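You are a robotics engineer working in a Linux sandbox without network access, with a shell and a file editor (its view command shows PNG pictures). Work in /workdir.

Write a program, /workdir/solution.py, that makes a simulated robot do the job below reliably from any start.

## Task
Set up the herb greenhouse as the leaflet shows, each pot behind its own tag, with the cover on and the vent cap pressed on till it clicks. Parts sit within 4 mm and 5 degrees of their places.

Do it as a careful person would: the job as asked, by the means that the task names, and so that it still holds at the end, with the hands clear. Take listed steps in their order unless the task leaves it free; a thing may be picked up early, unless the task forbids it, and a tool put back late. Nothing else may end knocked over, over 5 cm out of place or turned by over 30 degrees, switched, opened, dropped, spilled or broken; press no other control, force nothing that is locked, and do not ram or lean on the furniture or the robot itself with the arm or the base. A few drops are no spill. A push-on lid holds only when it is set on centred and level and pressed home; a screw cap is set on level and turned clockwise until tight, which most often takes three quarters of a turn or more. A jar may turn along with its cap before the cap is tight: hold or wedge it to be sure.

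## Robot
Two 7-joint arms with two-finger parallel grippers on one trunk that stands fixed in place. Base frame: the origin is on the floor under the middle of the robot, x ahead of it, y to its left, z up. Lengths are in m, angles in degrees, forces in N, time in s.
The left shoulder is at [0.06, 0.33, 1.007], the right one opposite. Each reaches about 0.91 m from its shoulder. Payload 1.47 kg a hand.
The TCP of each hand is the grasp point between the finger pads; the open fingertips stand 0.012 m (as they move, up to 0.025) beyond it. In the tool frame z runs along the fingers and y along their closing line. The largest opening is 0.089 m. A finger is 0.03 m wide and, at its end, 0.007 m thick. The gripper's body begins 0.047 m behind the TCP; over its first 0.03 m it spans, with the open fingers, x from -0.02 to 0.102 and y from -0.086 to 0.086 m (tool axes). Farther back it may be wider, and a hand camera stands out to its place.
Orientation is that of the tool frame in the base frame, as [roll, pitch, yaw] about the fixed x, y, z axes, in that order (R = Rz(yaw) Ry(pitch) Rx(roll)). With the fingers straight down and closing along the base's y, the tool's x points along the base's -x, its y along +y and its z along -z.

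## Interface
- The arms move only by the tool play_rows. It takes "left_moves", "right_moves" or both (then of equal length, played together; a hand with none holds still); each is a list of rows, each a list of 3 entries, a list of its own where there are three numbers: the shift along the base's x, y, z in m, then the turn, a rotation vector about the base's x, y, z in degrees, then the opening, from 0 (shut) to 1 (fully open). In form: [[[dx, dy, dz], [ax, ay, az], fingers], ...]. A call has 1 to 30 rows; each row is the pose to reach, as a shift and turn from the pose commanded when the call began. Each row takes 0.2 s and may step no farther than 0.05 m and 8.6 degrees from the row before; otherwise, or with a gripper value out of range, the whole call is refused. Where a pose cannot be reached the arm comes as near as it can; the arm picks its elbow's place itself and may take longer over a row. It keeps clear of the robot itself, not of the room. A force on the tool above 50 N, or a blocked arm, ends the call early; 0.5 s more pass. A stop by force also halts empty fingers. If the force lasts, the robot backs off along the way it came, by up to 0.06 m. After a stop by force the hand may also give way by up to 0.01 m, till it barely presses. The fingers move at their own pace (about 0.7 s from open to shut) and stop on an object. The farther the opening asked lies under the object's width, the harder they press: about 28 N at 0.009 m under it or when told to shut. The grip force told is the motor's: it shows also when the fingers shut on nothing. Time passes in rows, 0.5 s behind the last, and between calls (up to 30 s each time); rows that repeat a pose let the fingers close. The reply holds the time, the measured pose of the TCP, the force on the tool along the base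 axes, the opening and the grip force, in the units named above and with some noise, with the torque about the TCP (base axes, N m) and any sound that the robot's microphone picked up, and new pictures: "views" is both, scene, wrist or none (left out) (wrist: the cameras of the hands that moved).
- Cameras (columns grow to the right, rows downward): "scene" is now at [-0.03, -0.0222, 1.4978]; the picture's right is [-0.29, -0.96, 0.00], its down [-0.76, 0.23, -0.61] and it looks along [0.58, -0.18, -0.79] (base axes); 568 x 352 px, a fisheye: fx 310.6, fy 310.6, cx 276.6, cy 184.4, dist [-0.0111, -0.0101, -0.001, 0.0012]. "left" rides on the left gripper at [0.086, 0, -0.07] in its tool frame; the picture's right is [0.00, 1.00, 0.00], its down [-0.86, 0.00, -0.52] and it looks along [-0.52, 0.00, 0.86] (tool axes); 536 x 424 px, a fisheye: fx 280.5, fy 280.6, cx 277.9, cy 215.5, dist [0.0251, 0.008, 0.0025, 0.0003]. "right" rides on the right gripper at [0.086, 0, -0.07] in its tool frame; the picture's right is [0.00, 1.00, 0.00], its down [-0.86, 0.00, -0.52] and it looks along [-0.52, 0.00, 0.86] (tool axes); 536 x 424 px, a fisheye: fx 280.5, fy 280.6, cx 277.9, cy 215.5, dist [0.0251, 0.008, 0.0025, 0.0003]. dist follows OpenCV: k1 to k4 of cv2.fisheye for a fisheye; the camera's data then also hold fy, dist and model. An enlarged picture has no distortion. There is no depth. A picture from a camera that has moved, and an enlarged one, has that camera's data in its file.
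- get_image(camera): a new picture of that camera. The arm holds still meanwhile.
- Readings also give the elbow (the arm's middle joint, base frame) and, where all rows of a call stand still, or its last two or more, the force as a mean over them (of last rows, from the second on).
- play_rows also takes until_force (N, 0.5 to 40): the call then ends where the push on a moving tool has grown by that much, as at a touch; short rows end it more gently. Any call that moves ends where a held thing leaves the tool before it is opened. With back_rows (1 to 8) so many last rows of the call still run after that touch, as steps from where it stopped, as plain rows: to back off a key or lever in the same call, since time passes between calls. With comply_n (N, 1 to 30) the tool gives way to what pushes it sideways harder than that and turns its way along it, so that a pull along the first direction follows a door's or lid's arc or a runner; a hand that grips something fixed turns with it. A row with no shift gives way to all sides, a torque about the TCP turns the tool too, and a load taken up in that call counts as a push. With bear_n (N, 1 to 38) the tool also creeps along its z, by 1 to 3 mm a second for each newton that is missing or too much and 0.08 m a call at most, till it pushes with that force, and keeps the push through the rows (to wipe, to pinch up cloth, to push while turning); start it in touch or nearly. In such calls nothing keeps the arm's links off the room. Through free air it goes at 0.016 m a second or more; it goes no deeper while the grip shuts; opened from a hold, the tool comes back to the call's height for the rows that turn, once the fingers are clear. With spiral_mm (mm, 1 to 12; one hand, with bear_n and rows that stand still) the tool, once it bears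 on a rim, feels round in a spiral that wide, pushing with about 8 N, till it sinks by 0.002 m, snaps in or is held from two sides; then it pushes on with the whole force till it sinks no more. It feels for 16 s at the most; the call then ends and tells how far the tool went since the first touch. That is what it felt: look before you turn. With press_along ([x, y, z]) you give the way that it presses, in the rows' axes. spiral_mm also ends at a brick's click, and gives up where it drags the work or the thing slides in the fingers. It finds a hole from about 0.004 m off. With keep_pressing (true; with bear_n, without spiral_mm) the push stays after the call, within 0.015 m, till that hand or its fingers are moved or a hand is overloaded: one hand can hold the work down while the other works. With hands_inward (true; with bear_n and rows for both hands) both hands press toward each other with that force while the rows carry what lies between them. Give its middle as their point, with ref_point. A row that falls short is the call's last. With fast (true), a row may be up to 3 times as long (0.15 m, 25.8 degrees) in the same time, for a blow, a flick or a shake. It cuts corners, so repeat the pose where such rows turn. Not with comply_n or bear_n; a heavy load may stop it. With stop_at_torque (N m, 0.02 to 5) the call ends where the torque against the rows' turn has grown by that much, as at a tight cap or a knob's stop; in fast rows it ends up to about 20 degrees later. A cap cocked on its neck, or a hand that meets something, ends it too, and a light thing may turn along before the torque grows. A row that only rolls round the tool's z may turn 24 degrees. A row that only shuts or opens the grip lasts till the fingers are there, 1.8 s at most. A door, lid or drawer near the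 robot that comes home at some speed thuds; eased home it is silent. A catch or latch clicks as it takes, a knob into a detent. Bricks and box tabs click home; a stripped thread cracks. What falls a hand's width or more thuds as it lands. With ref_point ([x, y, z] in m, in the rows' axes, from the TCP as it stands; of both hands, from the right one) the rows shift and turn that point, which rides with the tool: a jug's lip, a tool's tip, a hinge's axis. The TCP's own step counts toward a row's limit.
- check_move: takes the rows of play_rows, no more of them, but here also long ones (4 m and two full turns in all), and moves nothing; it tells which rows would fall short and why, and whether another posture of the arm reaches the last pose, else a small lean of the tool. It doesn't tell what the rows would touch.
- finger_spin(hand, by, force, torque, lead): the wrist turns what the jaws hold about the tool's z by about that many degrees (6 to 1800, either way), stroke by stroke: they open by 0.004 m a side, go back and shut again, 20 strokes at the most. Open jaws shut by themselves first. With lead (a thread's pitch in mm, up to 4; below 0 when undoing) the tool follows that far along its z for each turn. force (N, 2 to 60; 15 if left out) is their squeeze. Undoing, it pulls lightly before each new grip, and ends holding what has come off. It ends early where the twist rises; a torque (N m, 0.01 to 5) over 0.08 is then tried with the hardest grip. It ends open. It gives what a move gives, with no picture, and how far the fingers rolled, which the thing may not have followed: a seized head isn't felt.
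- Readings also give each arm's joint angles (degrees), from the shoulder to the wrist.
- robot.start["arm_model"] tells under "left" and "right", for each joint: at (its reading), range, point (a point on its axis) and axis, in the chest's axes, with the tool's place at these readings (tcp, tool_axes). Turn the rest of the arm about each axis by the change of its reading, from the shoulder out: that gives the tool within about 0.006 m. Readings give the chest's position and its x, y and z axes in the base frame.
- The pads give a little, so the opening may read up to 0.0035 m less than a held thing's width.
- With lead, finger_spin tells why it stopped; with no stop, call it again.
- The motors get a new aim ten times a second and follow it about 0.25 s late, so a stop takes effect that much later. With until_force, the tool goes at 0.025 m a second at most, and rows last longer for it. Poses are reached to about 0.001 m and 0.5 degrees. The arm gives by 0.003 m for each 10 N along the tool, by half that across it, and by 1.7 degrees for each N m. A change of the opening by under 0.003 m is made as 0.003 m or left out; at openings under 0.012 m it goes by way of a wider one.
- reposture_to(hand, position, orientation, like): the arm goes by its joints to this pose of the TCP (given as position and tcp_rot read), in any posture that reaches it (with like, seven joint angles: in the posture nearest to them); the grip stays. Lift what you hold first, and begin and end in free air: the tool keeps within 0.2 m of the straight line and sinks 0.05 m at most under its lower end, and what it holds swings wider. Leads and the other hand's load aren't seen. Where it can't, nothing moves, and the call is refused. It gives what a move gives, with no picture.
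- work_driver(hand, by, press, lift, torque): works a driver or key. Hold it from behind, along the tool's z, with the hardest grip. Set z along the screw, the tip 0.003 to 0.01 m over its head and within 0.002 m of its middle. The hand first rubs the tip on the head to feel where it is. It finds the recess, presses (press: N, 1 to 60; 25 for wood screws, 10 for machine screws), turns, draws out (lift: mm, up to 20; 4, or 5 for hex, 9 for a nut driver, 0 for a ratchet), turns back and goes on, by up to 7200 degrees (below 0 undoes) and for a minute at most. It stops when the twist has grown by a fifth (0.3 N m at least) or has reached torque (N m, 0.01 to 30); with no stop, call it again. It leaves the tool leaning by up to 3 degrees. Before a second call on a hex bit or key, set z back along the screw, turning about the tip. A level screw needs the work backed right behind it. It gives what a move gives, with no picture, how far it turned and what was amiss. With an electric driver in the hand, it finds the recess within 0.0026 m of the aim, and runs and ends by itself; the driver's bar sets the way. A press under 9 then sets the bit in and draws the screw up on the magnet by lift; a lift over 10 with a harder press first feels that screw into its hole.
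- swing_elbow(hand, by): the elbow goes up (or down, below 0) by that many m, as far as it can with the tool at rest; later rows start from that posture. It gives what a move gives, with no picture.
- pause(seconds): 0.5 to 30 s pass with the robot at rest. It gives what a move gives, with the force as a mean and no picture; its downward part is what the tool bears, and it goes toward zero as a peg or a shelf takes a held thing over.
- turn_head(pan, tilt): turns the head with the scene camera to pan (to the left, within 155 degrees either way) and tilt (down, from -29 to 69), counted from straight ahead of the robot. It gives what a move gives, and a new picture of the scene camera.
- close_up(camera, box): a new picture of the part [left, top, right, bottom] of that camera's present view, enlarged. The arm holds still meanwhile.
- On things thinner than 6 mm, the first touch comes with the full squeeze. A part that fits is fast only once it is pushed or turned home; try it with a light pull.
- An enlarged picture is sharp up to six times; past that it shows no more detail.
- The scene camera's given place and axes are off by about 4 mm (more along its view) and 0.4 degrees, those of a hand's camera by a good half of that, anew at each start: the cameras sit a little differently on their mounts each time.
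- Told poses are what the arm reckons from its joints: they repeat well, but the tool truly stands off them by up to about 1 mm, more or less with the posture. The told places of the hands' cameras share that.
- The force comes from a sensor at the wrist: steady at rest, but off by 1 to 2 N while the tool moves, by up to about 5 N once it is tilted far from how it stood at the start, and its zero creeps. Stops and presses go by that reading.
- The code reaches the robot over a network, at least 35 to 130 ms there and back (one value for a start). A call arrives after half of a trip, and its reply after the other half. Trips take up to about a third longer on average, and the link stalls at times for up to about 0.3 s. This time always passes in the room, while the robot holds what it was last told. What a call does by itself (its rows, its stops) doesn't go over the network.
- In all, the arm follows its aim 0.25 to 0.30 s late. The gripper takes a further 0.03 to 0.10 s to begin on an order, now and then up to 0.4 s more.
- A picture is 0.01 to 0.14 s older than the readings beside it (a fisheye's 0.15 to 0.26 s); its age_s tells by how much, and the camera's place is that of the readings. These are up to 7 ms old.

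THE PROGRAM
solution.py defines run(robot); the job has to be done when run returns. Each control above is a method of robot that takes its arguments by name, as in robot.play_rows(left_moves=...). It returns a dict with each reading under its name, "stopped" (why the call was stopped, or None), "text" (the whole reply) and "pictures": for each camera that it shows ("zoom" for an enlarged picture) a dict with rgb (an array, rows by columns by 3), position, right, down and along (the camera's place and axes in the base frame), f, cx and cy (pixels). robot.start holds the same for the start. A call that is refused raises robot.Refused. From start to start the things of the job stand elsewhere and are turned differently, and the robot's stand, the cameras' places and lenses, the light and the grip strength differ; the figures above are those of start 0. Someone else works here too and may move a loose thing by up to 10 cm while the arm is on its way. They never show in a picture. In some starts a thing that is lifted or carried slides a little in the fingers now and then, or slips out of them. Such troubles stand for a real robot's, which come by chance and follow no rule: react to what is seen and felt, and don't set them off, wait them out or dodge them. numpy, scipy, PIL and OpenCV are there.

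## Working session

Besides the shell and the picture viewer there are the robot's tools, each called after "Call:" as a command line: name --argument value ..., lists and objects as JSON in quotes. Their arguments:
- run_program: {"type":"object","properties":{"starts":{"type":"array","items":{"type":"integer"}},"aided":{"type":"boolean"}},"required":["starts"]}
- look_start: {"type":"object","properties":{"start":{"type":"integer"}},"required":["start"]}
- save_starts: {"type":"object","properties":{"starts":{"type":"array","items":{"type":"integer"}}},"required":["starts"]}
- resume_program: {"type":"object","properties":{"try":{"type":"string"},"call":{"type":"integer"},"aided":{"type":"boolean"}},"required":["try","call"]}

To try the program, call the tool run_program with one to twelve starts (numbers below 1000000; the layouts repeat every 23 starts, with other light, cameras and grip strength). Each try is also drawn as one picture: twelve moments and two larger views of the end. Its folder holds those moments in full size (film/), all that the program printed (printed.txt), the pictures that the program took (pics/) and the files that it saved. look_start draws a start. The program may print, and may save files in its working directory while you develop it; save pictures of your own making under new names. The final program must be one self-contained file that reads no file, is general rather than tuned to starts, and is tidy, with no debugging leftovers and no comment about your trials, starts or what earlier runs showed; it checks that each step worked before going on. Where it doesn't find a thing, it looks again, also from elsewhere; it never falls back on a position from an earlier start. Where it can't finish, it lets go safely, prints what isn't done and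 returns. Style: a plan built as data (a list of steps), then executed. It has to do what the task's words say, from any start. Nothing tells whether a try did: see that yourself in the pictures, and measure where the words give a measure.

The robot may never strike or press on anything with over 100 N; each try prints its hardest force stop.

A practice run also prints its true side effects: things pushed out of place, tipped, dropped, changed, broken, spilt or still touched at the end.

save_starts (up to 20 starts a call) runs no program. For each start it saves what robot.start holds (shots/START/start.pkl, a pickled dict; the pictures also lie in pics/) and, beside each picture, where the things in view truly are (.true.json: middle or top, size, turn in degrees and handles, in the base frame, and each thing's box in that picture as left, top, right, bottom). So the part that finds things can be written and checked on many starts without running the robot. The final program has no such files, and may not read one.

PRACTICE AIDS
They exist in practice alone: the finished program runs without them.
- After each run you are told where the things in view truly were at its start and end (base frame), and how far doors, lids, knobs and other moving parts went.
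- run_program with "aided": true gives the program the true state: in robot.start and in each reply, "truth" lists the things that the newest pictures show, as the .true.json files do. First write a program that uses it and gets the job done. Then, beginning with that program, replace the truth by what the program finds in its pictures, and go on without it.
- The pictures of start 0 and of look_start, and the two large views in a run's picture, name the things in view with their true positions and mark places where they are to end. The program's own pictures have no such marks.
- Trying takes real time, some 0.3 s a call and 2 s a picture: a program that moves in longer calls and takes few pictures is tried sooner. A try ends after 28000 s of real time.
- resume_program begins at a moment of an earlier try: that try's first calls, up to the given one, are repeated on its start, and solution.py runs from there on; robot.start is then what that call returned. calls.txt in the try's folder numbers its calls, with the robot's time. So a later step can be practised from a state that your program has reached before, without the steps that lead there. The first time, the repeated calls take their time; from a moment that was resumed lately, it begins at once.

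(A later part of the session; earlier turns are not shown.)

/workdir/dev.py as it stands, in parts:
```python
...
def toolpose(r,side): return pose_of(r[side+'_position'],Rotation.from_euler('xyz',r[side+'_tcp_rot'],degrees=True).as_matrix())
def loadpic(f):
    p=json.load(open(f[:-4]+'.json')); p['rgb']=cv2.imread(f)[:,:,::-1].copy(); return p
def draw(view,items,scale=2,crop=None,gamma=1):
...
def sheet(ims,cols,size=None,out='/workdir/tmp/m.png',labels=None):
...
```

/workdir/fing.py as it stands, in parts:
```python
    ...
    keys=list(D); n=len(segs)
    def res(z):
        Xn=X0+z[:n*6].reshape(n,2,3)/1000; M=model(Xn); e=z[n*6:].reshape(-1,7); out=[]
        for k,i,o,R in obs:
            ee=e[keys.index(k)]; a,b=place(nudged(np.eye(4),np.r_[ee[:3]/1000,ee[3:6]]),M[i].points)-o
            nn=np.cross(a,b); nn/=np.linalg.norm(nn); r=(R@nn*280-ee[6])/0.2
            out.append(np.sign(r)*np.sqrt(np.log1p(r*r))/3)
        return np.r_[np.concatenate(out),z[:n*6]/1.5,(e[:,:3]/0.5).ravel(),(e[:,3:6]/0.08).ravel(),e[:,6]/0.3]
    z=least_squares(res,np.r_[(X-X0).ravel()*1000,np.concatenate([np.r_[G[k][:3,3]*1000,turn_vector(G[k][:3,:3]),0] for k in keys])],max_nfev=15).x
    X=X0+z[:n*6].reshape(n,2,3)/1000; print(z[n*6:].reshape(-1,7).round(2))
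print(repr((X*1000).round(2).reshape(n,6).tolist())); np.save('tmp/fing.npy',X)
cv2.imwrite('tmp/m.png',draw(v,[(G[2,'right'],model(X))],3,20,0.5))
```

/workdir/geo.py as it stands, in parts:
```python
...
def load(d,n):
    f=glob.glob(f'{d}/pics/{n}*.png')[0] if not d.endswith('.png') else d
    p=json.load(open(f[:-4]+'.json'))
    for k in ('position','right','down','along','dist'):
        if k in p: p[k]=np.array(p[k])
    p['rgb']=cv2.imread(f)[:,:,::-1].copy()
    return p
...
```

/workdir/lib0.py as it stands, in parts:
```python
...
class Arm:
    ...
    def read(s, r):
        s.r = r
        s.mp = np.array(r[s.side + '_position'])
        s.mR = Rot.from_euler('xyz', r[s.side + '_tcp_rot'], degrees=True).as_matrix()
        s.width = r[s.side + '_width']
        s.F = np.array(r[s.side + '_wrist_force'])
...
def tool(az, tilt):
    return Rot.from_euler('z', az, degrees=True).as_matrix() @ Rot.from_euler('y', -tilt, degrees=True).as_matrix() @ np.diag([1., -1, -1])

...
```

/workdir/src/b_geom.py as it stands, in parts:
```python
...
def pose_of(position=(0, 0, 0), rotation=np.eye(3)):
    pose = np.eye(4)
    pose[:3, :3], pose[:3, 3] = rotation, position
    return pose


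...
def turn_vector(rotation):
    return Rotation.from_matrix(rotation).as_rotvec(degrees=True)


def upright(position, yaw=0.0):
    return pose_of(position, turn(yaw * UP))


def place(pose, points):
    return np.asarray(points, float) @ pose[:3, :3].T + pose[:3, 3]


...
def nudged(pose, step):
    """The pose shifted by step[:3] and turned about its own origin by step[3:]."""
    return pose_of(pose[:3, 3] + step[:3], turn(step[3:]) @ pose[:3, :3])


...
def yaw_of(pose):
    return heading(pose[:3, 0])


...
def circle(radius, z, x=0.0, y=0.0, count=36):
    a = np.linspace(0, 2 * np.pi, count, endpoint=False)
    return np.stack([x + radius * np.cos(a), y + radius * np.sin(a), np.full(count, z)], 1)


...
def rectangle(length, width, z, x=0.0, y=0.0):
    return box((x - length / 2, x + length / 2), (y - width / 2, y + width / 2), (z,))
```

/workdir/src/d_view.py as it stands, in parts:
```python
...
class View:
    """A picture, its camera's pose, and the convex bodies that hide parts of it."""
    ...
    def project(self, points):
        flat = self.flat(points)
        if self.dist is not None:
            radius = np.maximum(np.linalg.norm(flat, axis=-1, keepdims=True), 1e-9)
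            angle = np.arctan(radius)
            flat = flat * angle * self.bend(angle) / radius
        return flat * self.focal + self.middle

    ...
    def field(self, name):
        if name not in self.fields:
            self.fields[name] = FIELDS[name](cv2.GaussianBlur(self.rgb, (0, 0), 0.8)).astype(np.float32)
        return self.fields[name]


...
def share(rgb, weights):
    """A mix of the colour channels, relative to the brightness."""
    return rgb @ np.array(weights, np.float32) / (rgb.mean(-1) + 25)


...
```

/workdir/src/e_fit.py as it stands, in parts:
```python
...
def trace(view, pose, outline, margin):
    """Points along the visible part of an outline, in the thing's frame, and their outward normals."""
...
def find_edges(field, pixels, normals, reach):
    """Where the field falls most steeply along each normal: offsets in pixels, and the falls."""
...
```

View /workdir/tmp/m.png

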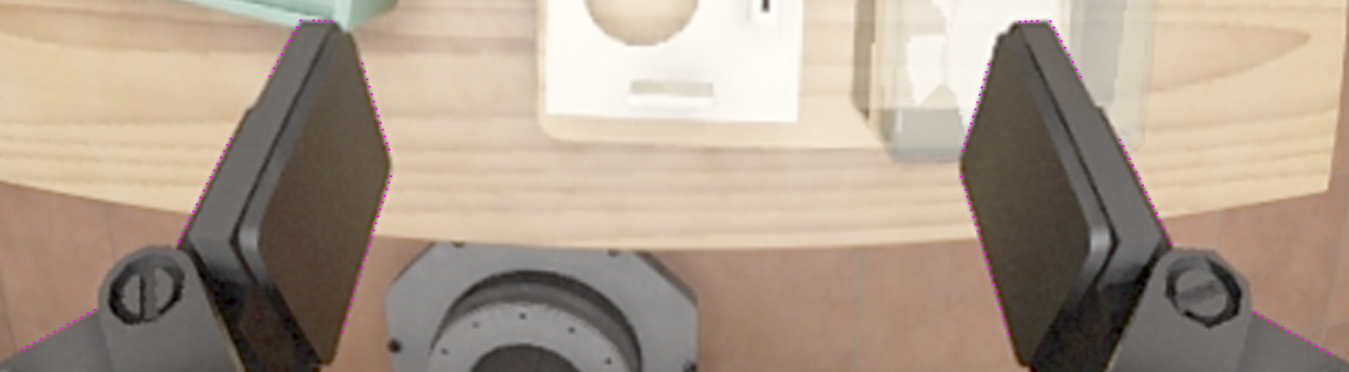

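```bash
cd /workdir; cat > t.py <<'EOF'
from dev import *
X=np.load('tmp/fing.npy')
def model(X): return [Outline('dark',s,True) for s in X]+[Outline('dark',s[::-1]*(1,-1,1),True) for s in X]
for s in (2,):
    log=pickle.load(open(f'runs/004_start{s}/log.pkl','rb'))
    for sd,r,p in log:
        v=View(p); M=np.linalg.inv(toolpose(r,sd))@v.pose
        v.pose=pose_of((0.086,0,-0.07),np.array([[0,1,0],[-0.8558,0,-0.5173],[-0.5173,0,0.8558]]).T)
        f=fit([v],np.eye(4),model(X),[.003]*3+[.3]*3,[.005,.002,.001,.0005])
        print(sd,M[:3,3]*1000,M[:3,2],r[sd+'_width'],f.pose[:3,3]*1000,turn_vector(f.pose[:3,:3]),round(f.support,2))
EOF
python3 t.py
```

```text
right [ 84.3657  -0.1473 -68.7251] [-0.5181 -0.      0.8553] 0.0888 [ 1.6638 -0.8732  3.4612] [ 0.0895 -0.0055  0.0095] 1.0
right [ 84.3631   0.3588 -68.8407] [-0.5178  0.0011  0.8555] 0.0888 [ 1.7167 -0.8443  3.4348] [0.1084 0.0445 0.0247] 0.88
right [ 84.9418   0.1042 -68.2965] [-0.5171  0.0001  0.8559] 0.0888 [ 1.6215 -0.8849  3.5254] [0.0824 0.0834 0.007 ] 0.81
right [ 84.7262   0.0587 -68.5041] [-0.5179 -0.0001  0.8555] 0.0888 [ 1.6797 -0.8689  3.4488] [0.1023 0.0268 0.0314] 0.99
right [ 85.1252  -0.6523 -68.3014] [-0.5174  0.      0.8557] 0.0888 [ 1.6762 -0.8722  3.4599] [0.0631 0.0445 0.0115] 0.98
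right [ 84.4401  -0.6629 -68.6141] [-0.5181 -0.0006  0.8553] 0.0888 [ 1.7071 -0.8444  3.3935] [ 0.0569 -0.021   0.0123] 0.97
right [ 83.8554  -0.3103 -69.189 ] [-0.5178 -0.001   0.8555] 0.0888 [ 1.7184 -0.8697  3.4168] [ 0.0422 -0.0143  0.0009] 0.92
right [ 83.6629   0.2681 -69.3055] [-0.5178  0.      0.8555] 0.0888 [ 1.6738 -0.8277  3.45  ] [ 0.126  -0.0176  0.083 ] 1.0
right [ 84.0607  -0.1685 -68.9578] [-0.5171 -0.0006  0.8559] 0.0888 [ 1.6775 -0.8925  3.4807] [0.0777 0.0761 0.0011] 0.91
left [ 85.3583  -0.5819 -71.1136] [-0.5169 -0.0001  0.8561] 0.0888 [ 0.3425 -0.3169 -2.2427] [ 0.0257 -0.1389  0.0424] 0.96
left [ 85.3944  -0.1827 -71.2496] [-0.518   0.0012  0.8554] 0.0888 [ 0.3232 -0.3785 -2.1417] [ 0.0241 -0.1051  0.0202] 0.86
left [ 85.1412  -0.2554 -71.1629] [-0.517  -0.0002  0.856 ] 0.0888 [ 0.3173 -0.3707 -2.1416] [ 0.0137 -0.1258  0.014 ] 0.9
left [ 85.3024  -0.4512 -70.8649] [-0.5181 -0.0002  0.8553] 0.0888 [ 0.3127 -0.3442 -2.2196] [ 0.0249 -0.1435  0.042 ] 0.86
left [ 85.7798  -0.707  -71.1543] [-0.5171 -0.0018  0.8559] 0.0888 [ 0.2667 -0.3425 -2.1295] [-0.0562 -0.0608 -0.0058] 0.96
left [ 86.3554  -0.6297 -70.6603] [-0.5179 -0.0012  0.8554] 0.0888 [ 0.3716 -0.3531 -2.2351] [-0.0318  0.0054 -0.0355] 0.85
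left [ 86.1301  -0.6409 -70.9903] [-0.5175 -0.0002  0.8557] 0.0888 [ 0.3523 -0.3658 -2.1771] [-0.0544 -0.0883 -0.0481] 0.99
left [ 85.5512  -0.2557 -71.4016] [-0.5171  0.      0.8559] 0.0888 [ 0.3493 -0.3399 -2.2315] [ 0.0185 -0.1912  0.0443] 0.88
left [ 85.7381  -0.3902 -71.3756] [-0.5172  0.0001  0.8559] 0.0888 [ 0.3408 -0.3214 -2.1971] [ 0.0125 -0.1212  0.0317] 0.94
```

```bash
cd /workdir; cat > t.py <<'EOF'
from dev import *
for s in (0,1,2,3,9,10):
    log=pickle.load(open(f'runs/004_start{s}/log.pkl','rb'))
    for side in ('right','left'):
        A=[];b=[];Q=[]
        for sd,r,p in log:
            if sd!=side: continue
            T=toolpose(r,sd); v=View(p); A.append(np.hstack([T[:3,:3],np.eye(3)])); b.append(v.pose[:3,3]-T[:3,3]); Q.append(T[:3,:3].T@v.pose[:3,:3])
        A=np.vstack(A);b=np.concatenate(b)*1000; x=np.linalg.lstsq(A,b,rcond=None)[0]; x2=np.linalg.lstsq(A[:,:3],b,rcond=None)[0]
        m=Rotation.from_matrix(np.array(Q)).mean()
        print(s,side,x.round(2),(A@x-b).std().round(2),(A[:,:3]@x2-b).std().round(2),m.as_matrix()[:,2],(m.inv()*Rotation.from_matrix(np.array(Q))).as_rotvec(degrees=True).std(0))
EOF
python3 t.py
```

```text
0 right [ 85.67  -0.11 -70.32   0.14  -0.49  -1.55] 0.14 0.31 [-0.5169  0.0004  0.856 ] [0.0391 0.0376 0.04  ]
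0 left [ 85.66  -0.03 -70.33  -0.45  -0.51   0.48] 0.14 0.27 [-0.5166  0.0005  0.8563] [0.0361 0.0367 0.025 ]
1 right [ 85.64   0.01 -70.48   0.61   0.05  -1.87] 0.13 0.37 [-0.517  -0.0009  0.856 ] [0.0459 0.0265 0.023 ]
1 left [ 85.59  -0.11 -70.16   0.69  -0.44   0.72] 0.13 0.34 [-0.5172 -0.001   0.8558] [0.0543 0.0272 0.0279]
2 right [ 85.67  -0.04 -70.4   -0.56   0.09  -2.11] 0.1 0.37 [-0.5177 -0.0001  0.8556] [0.0244 0.0313 0.0221]
2 left [ 85.68  -0.02 -70.5   -0.37   0.56   0.54] 0.12 0.27 [-0.5174 -0.0003  0.8557] [0.0301 0.0458 0.026 ]
3 right [ 84.42  -0.18 -68.05  -0.19  -0.57  -1.09] 0.13 0.27 [-0.5185 -0.0007  0.8551] [0.0364 0.0578 0.0393]
3 left [ 85.51  -0.13 -69.98  -0.6   -0.26   0.83] 0.13 0.28 [-0.5185 -0.0004  0.8551] [0.0459 0.0626 0.0518]
9 right [ 85.78   0.01 -70.25  -0.65  -0.17  -1.76] 0.13 0.35 [-0.5167  0.      0.8562] [0.029  0.0473 0.0281]
9 left [ 85.4    0.07 -70.05  -0.38   0.59   0.98] 0.14 0.31 [-0.5165 -0.0002  0.8563] [0.0267 0.0338 0.0435]
10 right [ 85.79   0.01 -70.32  -0.11   0.57  -1.89] 0.19 0.39 [-0.5175 -0.0001  0.8557] [0.025  0.0253 0.0327]
10 left [ 85.7    0.05 -70.44   0.55   0.47   0.48] 0.11 0.25 [-0.5176 -0.0002  0.8556] [0.0218 0.028  0.0352]
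```

```bash
cd /workdir; python3 - <<'EOF'
s=open('fing.py').read()
s=s.replace("""        for sd,r,p in log:
            if sd==side:
                v=View(p,E); v.pose=np.linalg.inv(toolpose(r,side))@v.pose; V.append(v)
""","""        A=[];b=[];Q=[]
        for sd,r,p in log:
            if sd==side:
                T=toolpose(r,sd); v=View(p); A.append(np.hstack([T[:3,:3],np.eye(3)])); b.append(v.pose[:3,3]-T[:3,3]); Q.append(T[:3,:3].T@v.pose[:3,:3]); V.append(v)
        m=np.linalg.lstsq(np.vstack(A),np.concatenate(b),rcond=None)[0][:3]
        for v in V: v.pose=pose_of(m,Rotation.from_matrix(np.array(Q)).mean().as_matrix())@E
""").replace("z[:n*6]/1.5","z[:n*6]/1.0")
open('fing.py','w').write(s)
EOF
python3 fing.py | tail -25
```

```text
(0, 'right') [-0.0674  0.6933 -0.0475] [ 0.0249  0.0547 -0.104 ] 0.94
(0, 'left') [ 0.6676  0.6231 -0.2743] [0.003  0.0446 0.0319] 0.92
(1, 'right') [ 0.0027  0.221  -1.4233] [0.0556 0.057  0.1704] 0.93
(1, 'left') [0.3281 0.0222 0.527 ] [0.1341 0.0471 0.0093] 0.93
(2, 'right') [ 0.0831  0.1661 -0.062 ] [0.05   0.1734 0.1298] 0.93
(2, 'left') [-0.1015  0.1482  0.1193] [ 0.042  -0.1662  0.0317] 0.9
(3, 'right') [-0.6268 -0.4209  0.8862] [ 0.0455 -0.1667  0.028 ] 0.95
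(3, 'left') [-1.2171  0.3217  1.4803] [ 0.0546 -0.2029  0.0482] 0.9
(9, 'right') [ 0.7623  0.3858 -1.4916] [0.0185 0.137  0.0529] 0.91
(9, 'left') [ 0.1795  0.3177 -0.3818] [-0.0184  0.0698  0.0359] 0.93
(10, 'right') [-0.5774  0.8621  1.3687] [-0.0038 -0.0703 -0.0041] 0.93
(10, 'left') [ 0.5342  0.357  -1.0034] [ 0.1    -0.0647 -0.0514] 0.92
[[-0.07  0.71 -0.08  0.04  0.05 -0.07 -0.04]
 [ 0.66  0.61 -0.28 -0.01  0.03  0.02 -0.01]
 [-0.    0.18 -1.4   0.01  0.04  0.08  0.04]
 [ 0.34  0.01  0.54  0.11  0.04 -0.03  0.04]
 [ 0.06  0.14 -0.13  0.01  0.12  0.07 -0.06]
 [-0.07  0.13  0.17  0.02 -0.1  -0.    0.08]
 [-0.62 -0.42  0.78  0.03 -0.11  0.01 -0.17]
 [-1.17  0.3   1.58  0.03 -0.11  0.01  0.14]
 [ 0.74  0.38 -1.49  0.01  0.1   0.03 -0.  ]
 [ 0.17  0.31 -0.41 -0.02  0.05  0.01 -0.04]
 [-0.56  0.86  1.37 -0.01 -0.04 -0.01  0.01]
 [ 0.54  0.36 -1.01  0.09 -0.04 -0.05 -0.01]]
[[11.55, -69.98, -44.83, 11.71, -62.13, -37.17], [12.29, -54.81, -27.07, 12.11, -54.88, -9.17], [17.53, -49.89, -4.5, 16.71, -50.41, 8.6], [15.4, -50.52, 10.06, 15.41, -46.74, 10.01], [9.76, -43.92, 10.03, -9.91, -43.92, 9.97], [-13.78, -44.0, 7.49, -13.13, -43.7, -22.67]]
```

```bash
cd /workdir; cat >> dev.py <<'EOF'
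def observe(views,pose,outlines,reach=2):
    """edge rays: list of (view idx, outline idx, model points, normals, measured pixels)"""
    out=[]
    for j,v in enumerate(views):
        for i,o in enumerate(outlines):
            P,N,_=trace(v,pose,o,2.5)
            if len(P)==0: continue
            px=v.project(place(pose,P)); off,fall=find_edges(v.field(o.field),px,N,reach); k=fall>0.05
            if k.any(): out.append((j,i,P[k],N[k],(px+N*off[:,None])[k]))
    return out
EOF
cat > t.py <<'EOF'
from dev import *
X=np.load('tmp/fing.npy')
FIELDS['pale']=lambda rgb: rgb[...,2]/120
FIELDS['unpale']=lambda rgb: -rgb[...,2]/120
def model(X): return [Outline('dark',s,True) for s in X]+[Outline('dark',s[::-1]*(1,-1,1),True) for s in X]
MOUNT=pose_of((0.0857,0,-0.0703),Rotation.from_matrix(np.array([[0,1,0],[-0.8558,0,-0.5173],[-0.5173,0,0.8558]]).T).as_matrix())
FB=[box((-.016,.016),(s*.043,s*.056),(-.035,.013)) for s in (1,-1)]+[box((-.02,.02),(s*.045,s*.09),(-.06,-.022)) for s in (1,-1)]+[box((-.03,.04),(-.05,.05),(-.08,-.047))]
def deck(d):
    hx,hy,hr,sy,sl,sw,sz,L,W=d
    occ=[box((s*.115,s*.121),(-.018,.018),(0,.028)) for s in (1,-1)]+[box((k*hx-.0125,k*hx+.0125),(sy-.006,sy+.006),(0,sz)) for k in (-1,0,1)]
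    return [Outline('pale',rectangle(L,W,0),False,occ)]+[Outline('unpale',circle(hr,0,k*hx,hy,72),False,occ) for k in (-1,0,1)]+[Outline('dark',rectangle(sl,sw,sz,k*hx,sy)) for k in (-1,0,1)]
d0=np.array([.078,.011,.0243,-.038,.0137,.0042,.012,.266,.106])
from scipy.optimize import least_squares
data=[]
for s in (0,1,2,3,9,10):
    log=[l for l in pickle.load(open(f'runs/004_start{s}/log.pkl','rb')) if l[0]=='right'][:8]
    V=[View(p) for _,r,p in log]
    for v in V: v.pose=MOUNT
    f=fit(V,np.eye(4),model(X),[.004]*3+[.3]*3,[.005,.002,.001,.0005]); M=np.linalg.inv(f.pose)@MOUNT
    t=[t for t in log[0][1]['truth'] if t['name']=='pot deck'][0]; P0=upright(t['centre'][:2]+[0.766],t['yaw'])
    for v,(_,r,p) in zip(V,log): v.tool=toolpose(r,'right'); v.pose=v.tool@M; v.blockers=[place(v.tool,b) for b in FB]
    F=[fit([v],P0,deck(d0),[.01,.01,.01,0,0,3],[.006,.003,.001,.001]) for v in V]
    data.append((V,F,P0))
def res(z,obs):
    d=d0+np.r_[z[:7],0,0]/1000; out=[]; O=deck(d); O0=deck(d0)
    for n,(v,pose,ob) in enumerate(obs):
        e=z[8+4*n:12+4*n]; p=nudged(pose,np.r_[e[:3]/1000,0,0,e[3]])
        for _,i,P,N,px in ob:
            c0,c=O0[i].points.mean(0),O[i].points.mean(0); sc=np.ptp(O[i].points,axis=0)[:2]/np.ptp(O0[i].points,axis=0)[:2]
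            r=(((v.project(place(p,c+(P-c0)*np.r_[sc,1]))-px)*N).sum(1)+z[7]*(1 if i==0 else -1))/0.3
            out.append(np.sign(r)*np.sqrt(np.log1p(r*r)))
    return np.r_[np.concatenate(out),z[7]*30]
obs=[(v,f.pose,observe([v],f.pose,deck(d0))) for V,F,_ in data[:6:2] for v,f in list(zip(V,F))[:6]]
z=least_squares(res,np.zeros(8+4*len(obs)),args=(obs,),max_nfev=10).x; d1=d0+np.r_[z[:7],0,0]/1000; print(d1*1000,z[7])
for V,F,P0 in data:
    print('---')
    for v in V:
        f=fit([v],P0,deck(d1),[.01,.01,.01,0,0,3],[.006,.003,.001,.001]); print((f.pose[:3,3]-P0[:3,3])*1000,round(yaw_of(f.pose),2),round(f.support,2),round(f.seen,2),round(v.pose[2,3]-.766,2))
sheet([draw(v,[(f.pose,deck(d0))],3,20) for v,f in list(zip(*data[0][:2]))[:3]],3,600)
EOF
python3 t.py
```

```text
[ 78.0536  13.7894  24.3288 -36.2846  12.8965   3.8552  12.5039 266.     106.    ] 0.15986635008722488
---
[-0.0332 -0.045  -1.1792] 2.41 1.0 0.97 0.34
[ 0.2585 -0.1808 -0.736 ] 2.43 1.0 0.97 0.31
[-0.1924  0.5053 -1.2246] 2.51 1.0 0.98 0.25
[-0.0789 -0.3058 -1.1462] 2.37 0.99 0.98 0.25
[-0.5911 -0.815  -1.3592] 2.32 0.99 0.98 0.25
[-0.468  -0.3894 -1.5345] 2.5 1.0 0.97 0.31
[-0.1479  0.2024 -0.3809] 2.54 0.99 0.98 0.27
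[ 0.9256 -0.2219 -0.5527] 2.55 0.98 0.98 0.27
---
[ 0.0733  0.9462 -0.7491] 0.48 0.99 0.97 0.34
[ 0.0241  1.0619 -1.3288] 0.49 0.99 0.97 0.31
[-0.4691  2.3408 -0.4255] 0.48 1.0 0.98 0.25
[-0.5528  1.6128 -1.2601] 0.43 0.99 0.98 0.25
[-0.3601  1.0882 -1.0954] 0.42 0.99 0.98 0.25
[-0.3482  2.3836 -0.5806] 0.55 0.99 0.97 0.31
[ 0.03    1.7777 -0.4523] 0.56 0.99 0.98 0.28
[-0.0014  1.4198  0.0142] 0.49 0.91 0.98 0.28
---
[-0.7406  0.0956 -0.5169] -1.82 0.98 0.97 0.34
[-0.02    1.2935 -0.8989] -1.8 0.99 0.97 0.31
[-0.799   1.7492 -0.5231] -1.93 1.0 0.98 0.25
[-0.6962  0.8179 -0.6936] -1.91 0.99 0.98 0.25
[-0.5385 -0.0787 -0.3941] -1.91 1.0 0.98 0.25
[0.1933 0.5501 0.2415] -1.84 0.99 0.97 0.31
[ 0.3318 -0.161  -0.2163] -1.86 0.99 0.97 0.28
[-0.367   0.9129 -0.8274] -1.84 1.0 0.97 0.28
---
[ 0.4065  0.0356 -0.513 ] 3.83 1.0 0.97 0.35
[ 0.1114  0.1016 -1.1009] 3.85 1.0 0.97 0.32
[-0.4493  1.1989 -1.3332] 3.88 1.0 0.98 0.25
[-0.2596  0.3761 -1.0403] 3.74 0.99 0.98 0.25
[-0.3567  0.2726 -1.1523] 3.77 0.99 0.98 0.25
[ 0.6607  1.2944 -0.5113] 3.95 0.99 0.97 0.32
[-0.1205  1.2248 -0.9139] 3.87 0.99 0.97 0.28
[-0.0072  0.1132 -1.0081] 3.75 0.99 0.97 0.28
---
[ 0.0335 -0.7746 -1.6479] 1.65 1.0 0.97 0.34
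[ 0.4911  0.2783 -0.9186] 1.74 1.0 0.97 0.31
[-0.04    0.7043 -1.5328] 1.69 1.0 0.98 0.24
[-0.1931  0.3772 -1.3204] 1.72 0.99 0.98 0.24
[-0.1649 -0.3459 -1.5001] 1.73 1.0 0.98 0.24
[-0.125   0.3188 -0.8958] 1.76 0.99 0.97 0.31
[ 0.4073 -0.2549 -0.7853] 1.8 0.99 0.98 0.27
[ 0.4724 -0.0107 -1.2992] 1.73 1.0 0.98 0.27
---
[-0.0364  0.3667 -1.0667] -4.66 1.0 0.97 0.34
[ 0.3742  0.3592 -1.4951] -4.64 0.99 0.97 0.31
[ 0.1382  0.914  -1.1003] -4.63 1.0 0.98 0.25
[-0.3337  0.8865 -1.397 ] -4.66 1.0 0.98 0.25
[-0.7219 -0.0792 -1.2237] -4.67 1.0 0.97 0.25
[-0.8451  0.8073 -1.3999] -4.58 1.0 0.97 0.31
[ 0.0417  0.9848 -0.8766] -4.5 0.98 0.97 0.28
[ 0.3787  0.4637 -1.1826] -4.56 0.97 0.97 0.28
```

```bash
cd /workdir
python3 - <<'EOF'
s=open('t.py').read()
s=s[:s.index('def res(z,obs)')].replace("d0=np.array([.078,.011,.0243,-.038,.0137,.0042,.012,.266,.106])","d0=np.array([.078,.0139,.0243,-.0362,.013,.004,.0125,.266,.106])")
s+='''
def res(z):
    out=[]; C=nudged(np.eye(4),np.r_[z[:3]/1000,z[3:6]])
    for n,(V,F,P0) in enumerate(data):
        for v,f in zip(V,F):
            w=v.tool@C@np.linalg.inv(v.tool)@f.pose
            out.append(np.r_[w[:3,3]*1000,yaw_of(w)*3]-np.r_[F[0].pose[:3,3]*1000,yaw_of(F[0].pose)*3]-z[6+4*n:10+4*n])
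    return np.r_[np.concatenate(out)/0.3,z[:3]/1,z[3:6]/0.1]
r=least_squares(res,np.zeros(30)); print(r.x[:6],res(np.zeros(30))[:-6].std()*.3,r.fun[:-6].reshape(-1,4).std(0)*.3)
C=nudged(np.eye(4),np.r_[r.x[:3]/1000,r.x[3:6]])
# move the reference by C, then slide each point along its ray from the mean camera to its physical plane
Xs=place(C,X.reshape(-1,3)); Xm=place(C,X.reshape(-1,3)*(1,-1,1))*(1,-1,1); Y=((Xs+Xm)/2).reshape(-1,2,3)
o=np.array([.0857,0,-.0703])
for s,(ax,val) in zip(Y,[(0,.012),(0,.015),(0,.015),(0,.015),(1,-.0443),(1,-.0443)]):
    for p in s: p[:]=o+(p-o)*(val-o[ax])/(p-o)[ax]
print((Y*1000).round(1).reshape(-1,6).tolist()); np.save('tmp/fing2.npy',Y)
'''
open('t2.py','w').write(s)
EOF
python3 t2.py
```

```text
[ 0.5014  0.0914 -1.0575 -0.0237  0.01    0.0489] 0.47202852393975686 [0.2882 0.4077 0.327  0.1729]
[[12.0, -70.0, -45.9, 12.0, -62.3, -38.1], [15.0, -53.2, -29.4, 15.0, -53.1, -12.2], [15.0, -52.1, -2.7, 15.0, -52.0, 10.0], [15.0, -51.2, 10.0, 15.0, -47.4, 10.0], [9.6, -44.3, 9.7, -10.2, -44.3, 9.6], [-14.0, -44.3, 7.0, -14.0, -44.3, -23.1]]
```

```bash
cd /workdir; python3 -c "
import numpy as np
Y=np.load('tmp/fing2.npy'); Y=Y+0.5*np.array([-0.0005,0,0.00106]); o=np.array([.0857,0,-.0703])
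for s,(ax,val) in zip(Y,[(0,.012),(0,.015),(0,.015),(0,.015),(1,-.0443),(1,-.0443)]):
    for p in s: p[:]=o+(p-o)*(val-o[ax])/(p-o)[ax]
print((Y*1000).round(2).tolist())"
cat > t.py <<'EOF'
from dev import *
ims=[];lab=[]
for s in (0,1,2,3,9,10):
    log=[l for l in pickle.load(open(f'runs/004_start{s}/log.pkl','rb')) if l[0]=='left']
    for k in (0,3): ims.append(log[k][2]['rgb'][:340,60:480,::-1].copy()); lab.append(f'{s} {k}')
sheet(ims,4,labels=lab)
EOF
python3 t.py
```

```text
[[[12.0, -69.78, -45.43], [12.0, -62.09, -37.72]], [[15.0, -52.96, -29.03], [15.0, -52.89, -11.87]], [[15.0, -51.94, -2.38], [15.0, -51.86, 10.29]], [[15.0, -50.99, 10.26], [15.0, -47.19, 10.24]], [[9.35, -44.3, 10.2], [-10.47, -44.3, 10.13]], [[-14.21, -44.3, 7.5], [-14.24, -44.3, -22.56]]]
```

View /workdir/tmp/m.png

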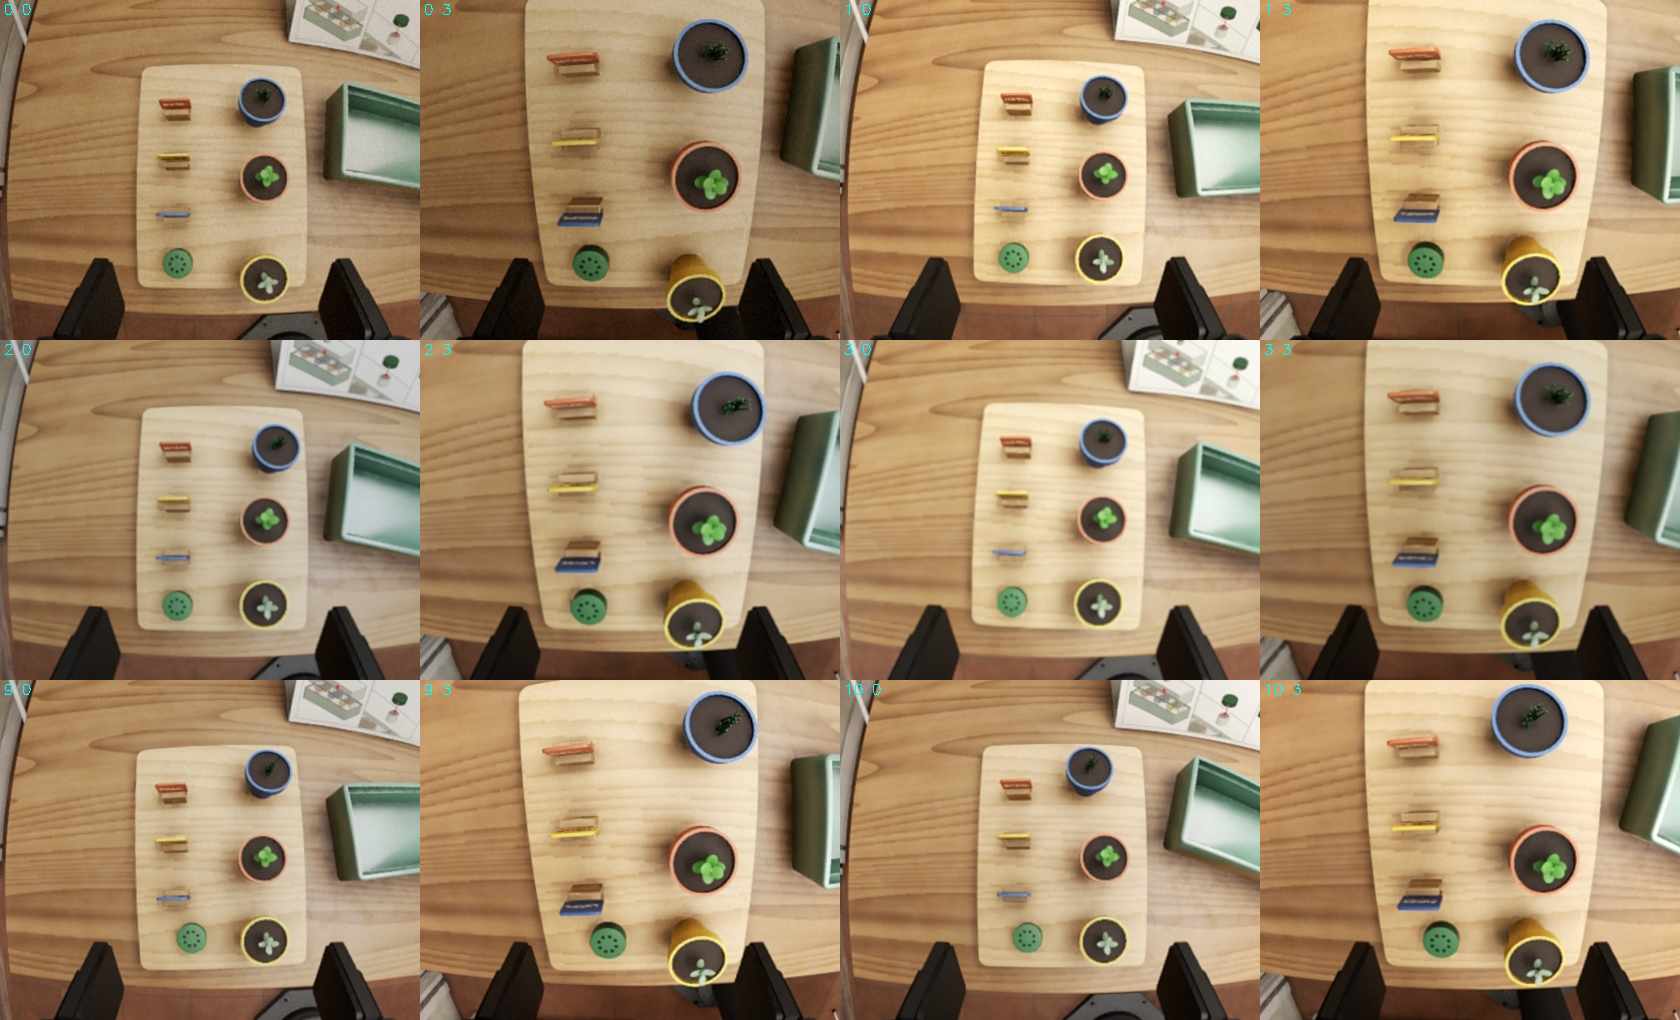

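```bash
cd /workdir; cat > t.py <<'EOF'
from dev import *
ims=[];lab=[]
src=[]
for s,k in ((0,3),(3,3),(9,2)):
    log=[l for l in pickle.load(open(f'runs/004_start{s}/log.pkl','rb')) if l[0]=='left']
    src.append(log[k][2]['rgb'][:340,140:480])
src.append(cv2.resize(loadpic('runs/004_start9/pics/007_zoom.png')['rgb'][100:,100:],(340,340),interpolation=cv2.INTER_AREA))
for rgb in src:
    ims.append(rgb[:,:,::-1].copy()); lab.append('')
    x=cv2.GaussianBlur(rgb.astype(np.float32),(0,0),0.8)
    for w in ((1,-1.8,0.8),(-1,2,-1.0),(-1,0,1),(-1,1,0)):
        f=share(x,w); f=f-np.median(f)
        ims.append(cv2.cvtColor(np.clip(100+f*300,0,255).astype(np.uint8),cv2.COLOR_GRAY2BGR)); lab.append(w)
sheet(ims,5,300,labels=lab)
EOF
python3 t.py
```

```text
(no output)
```

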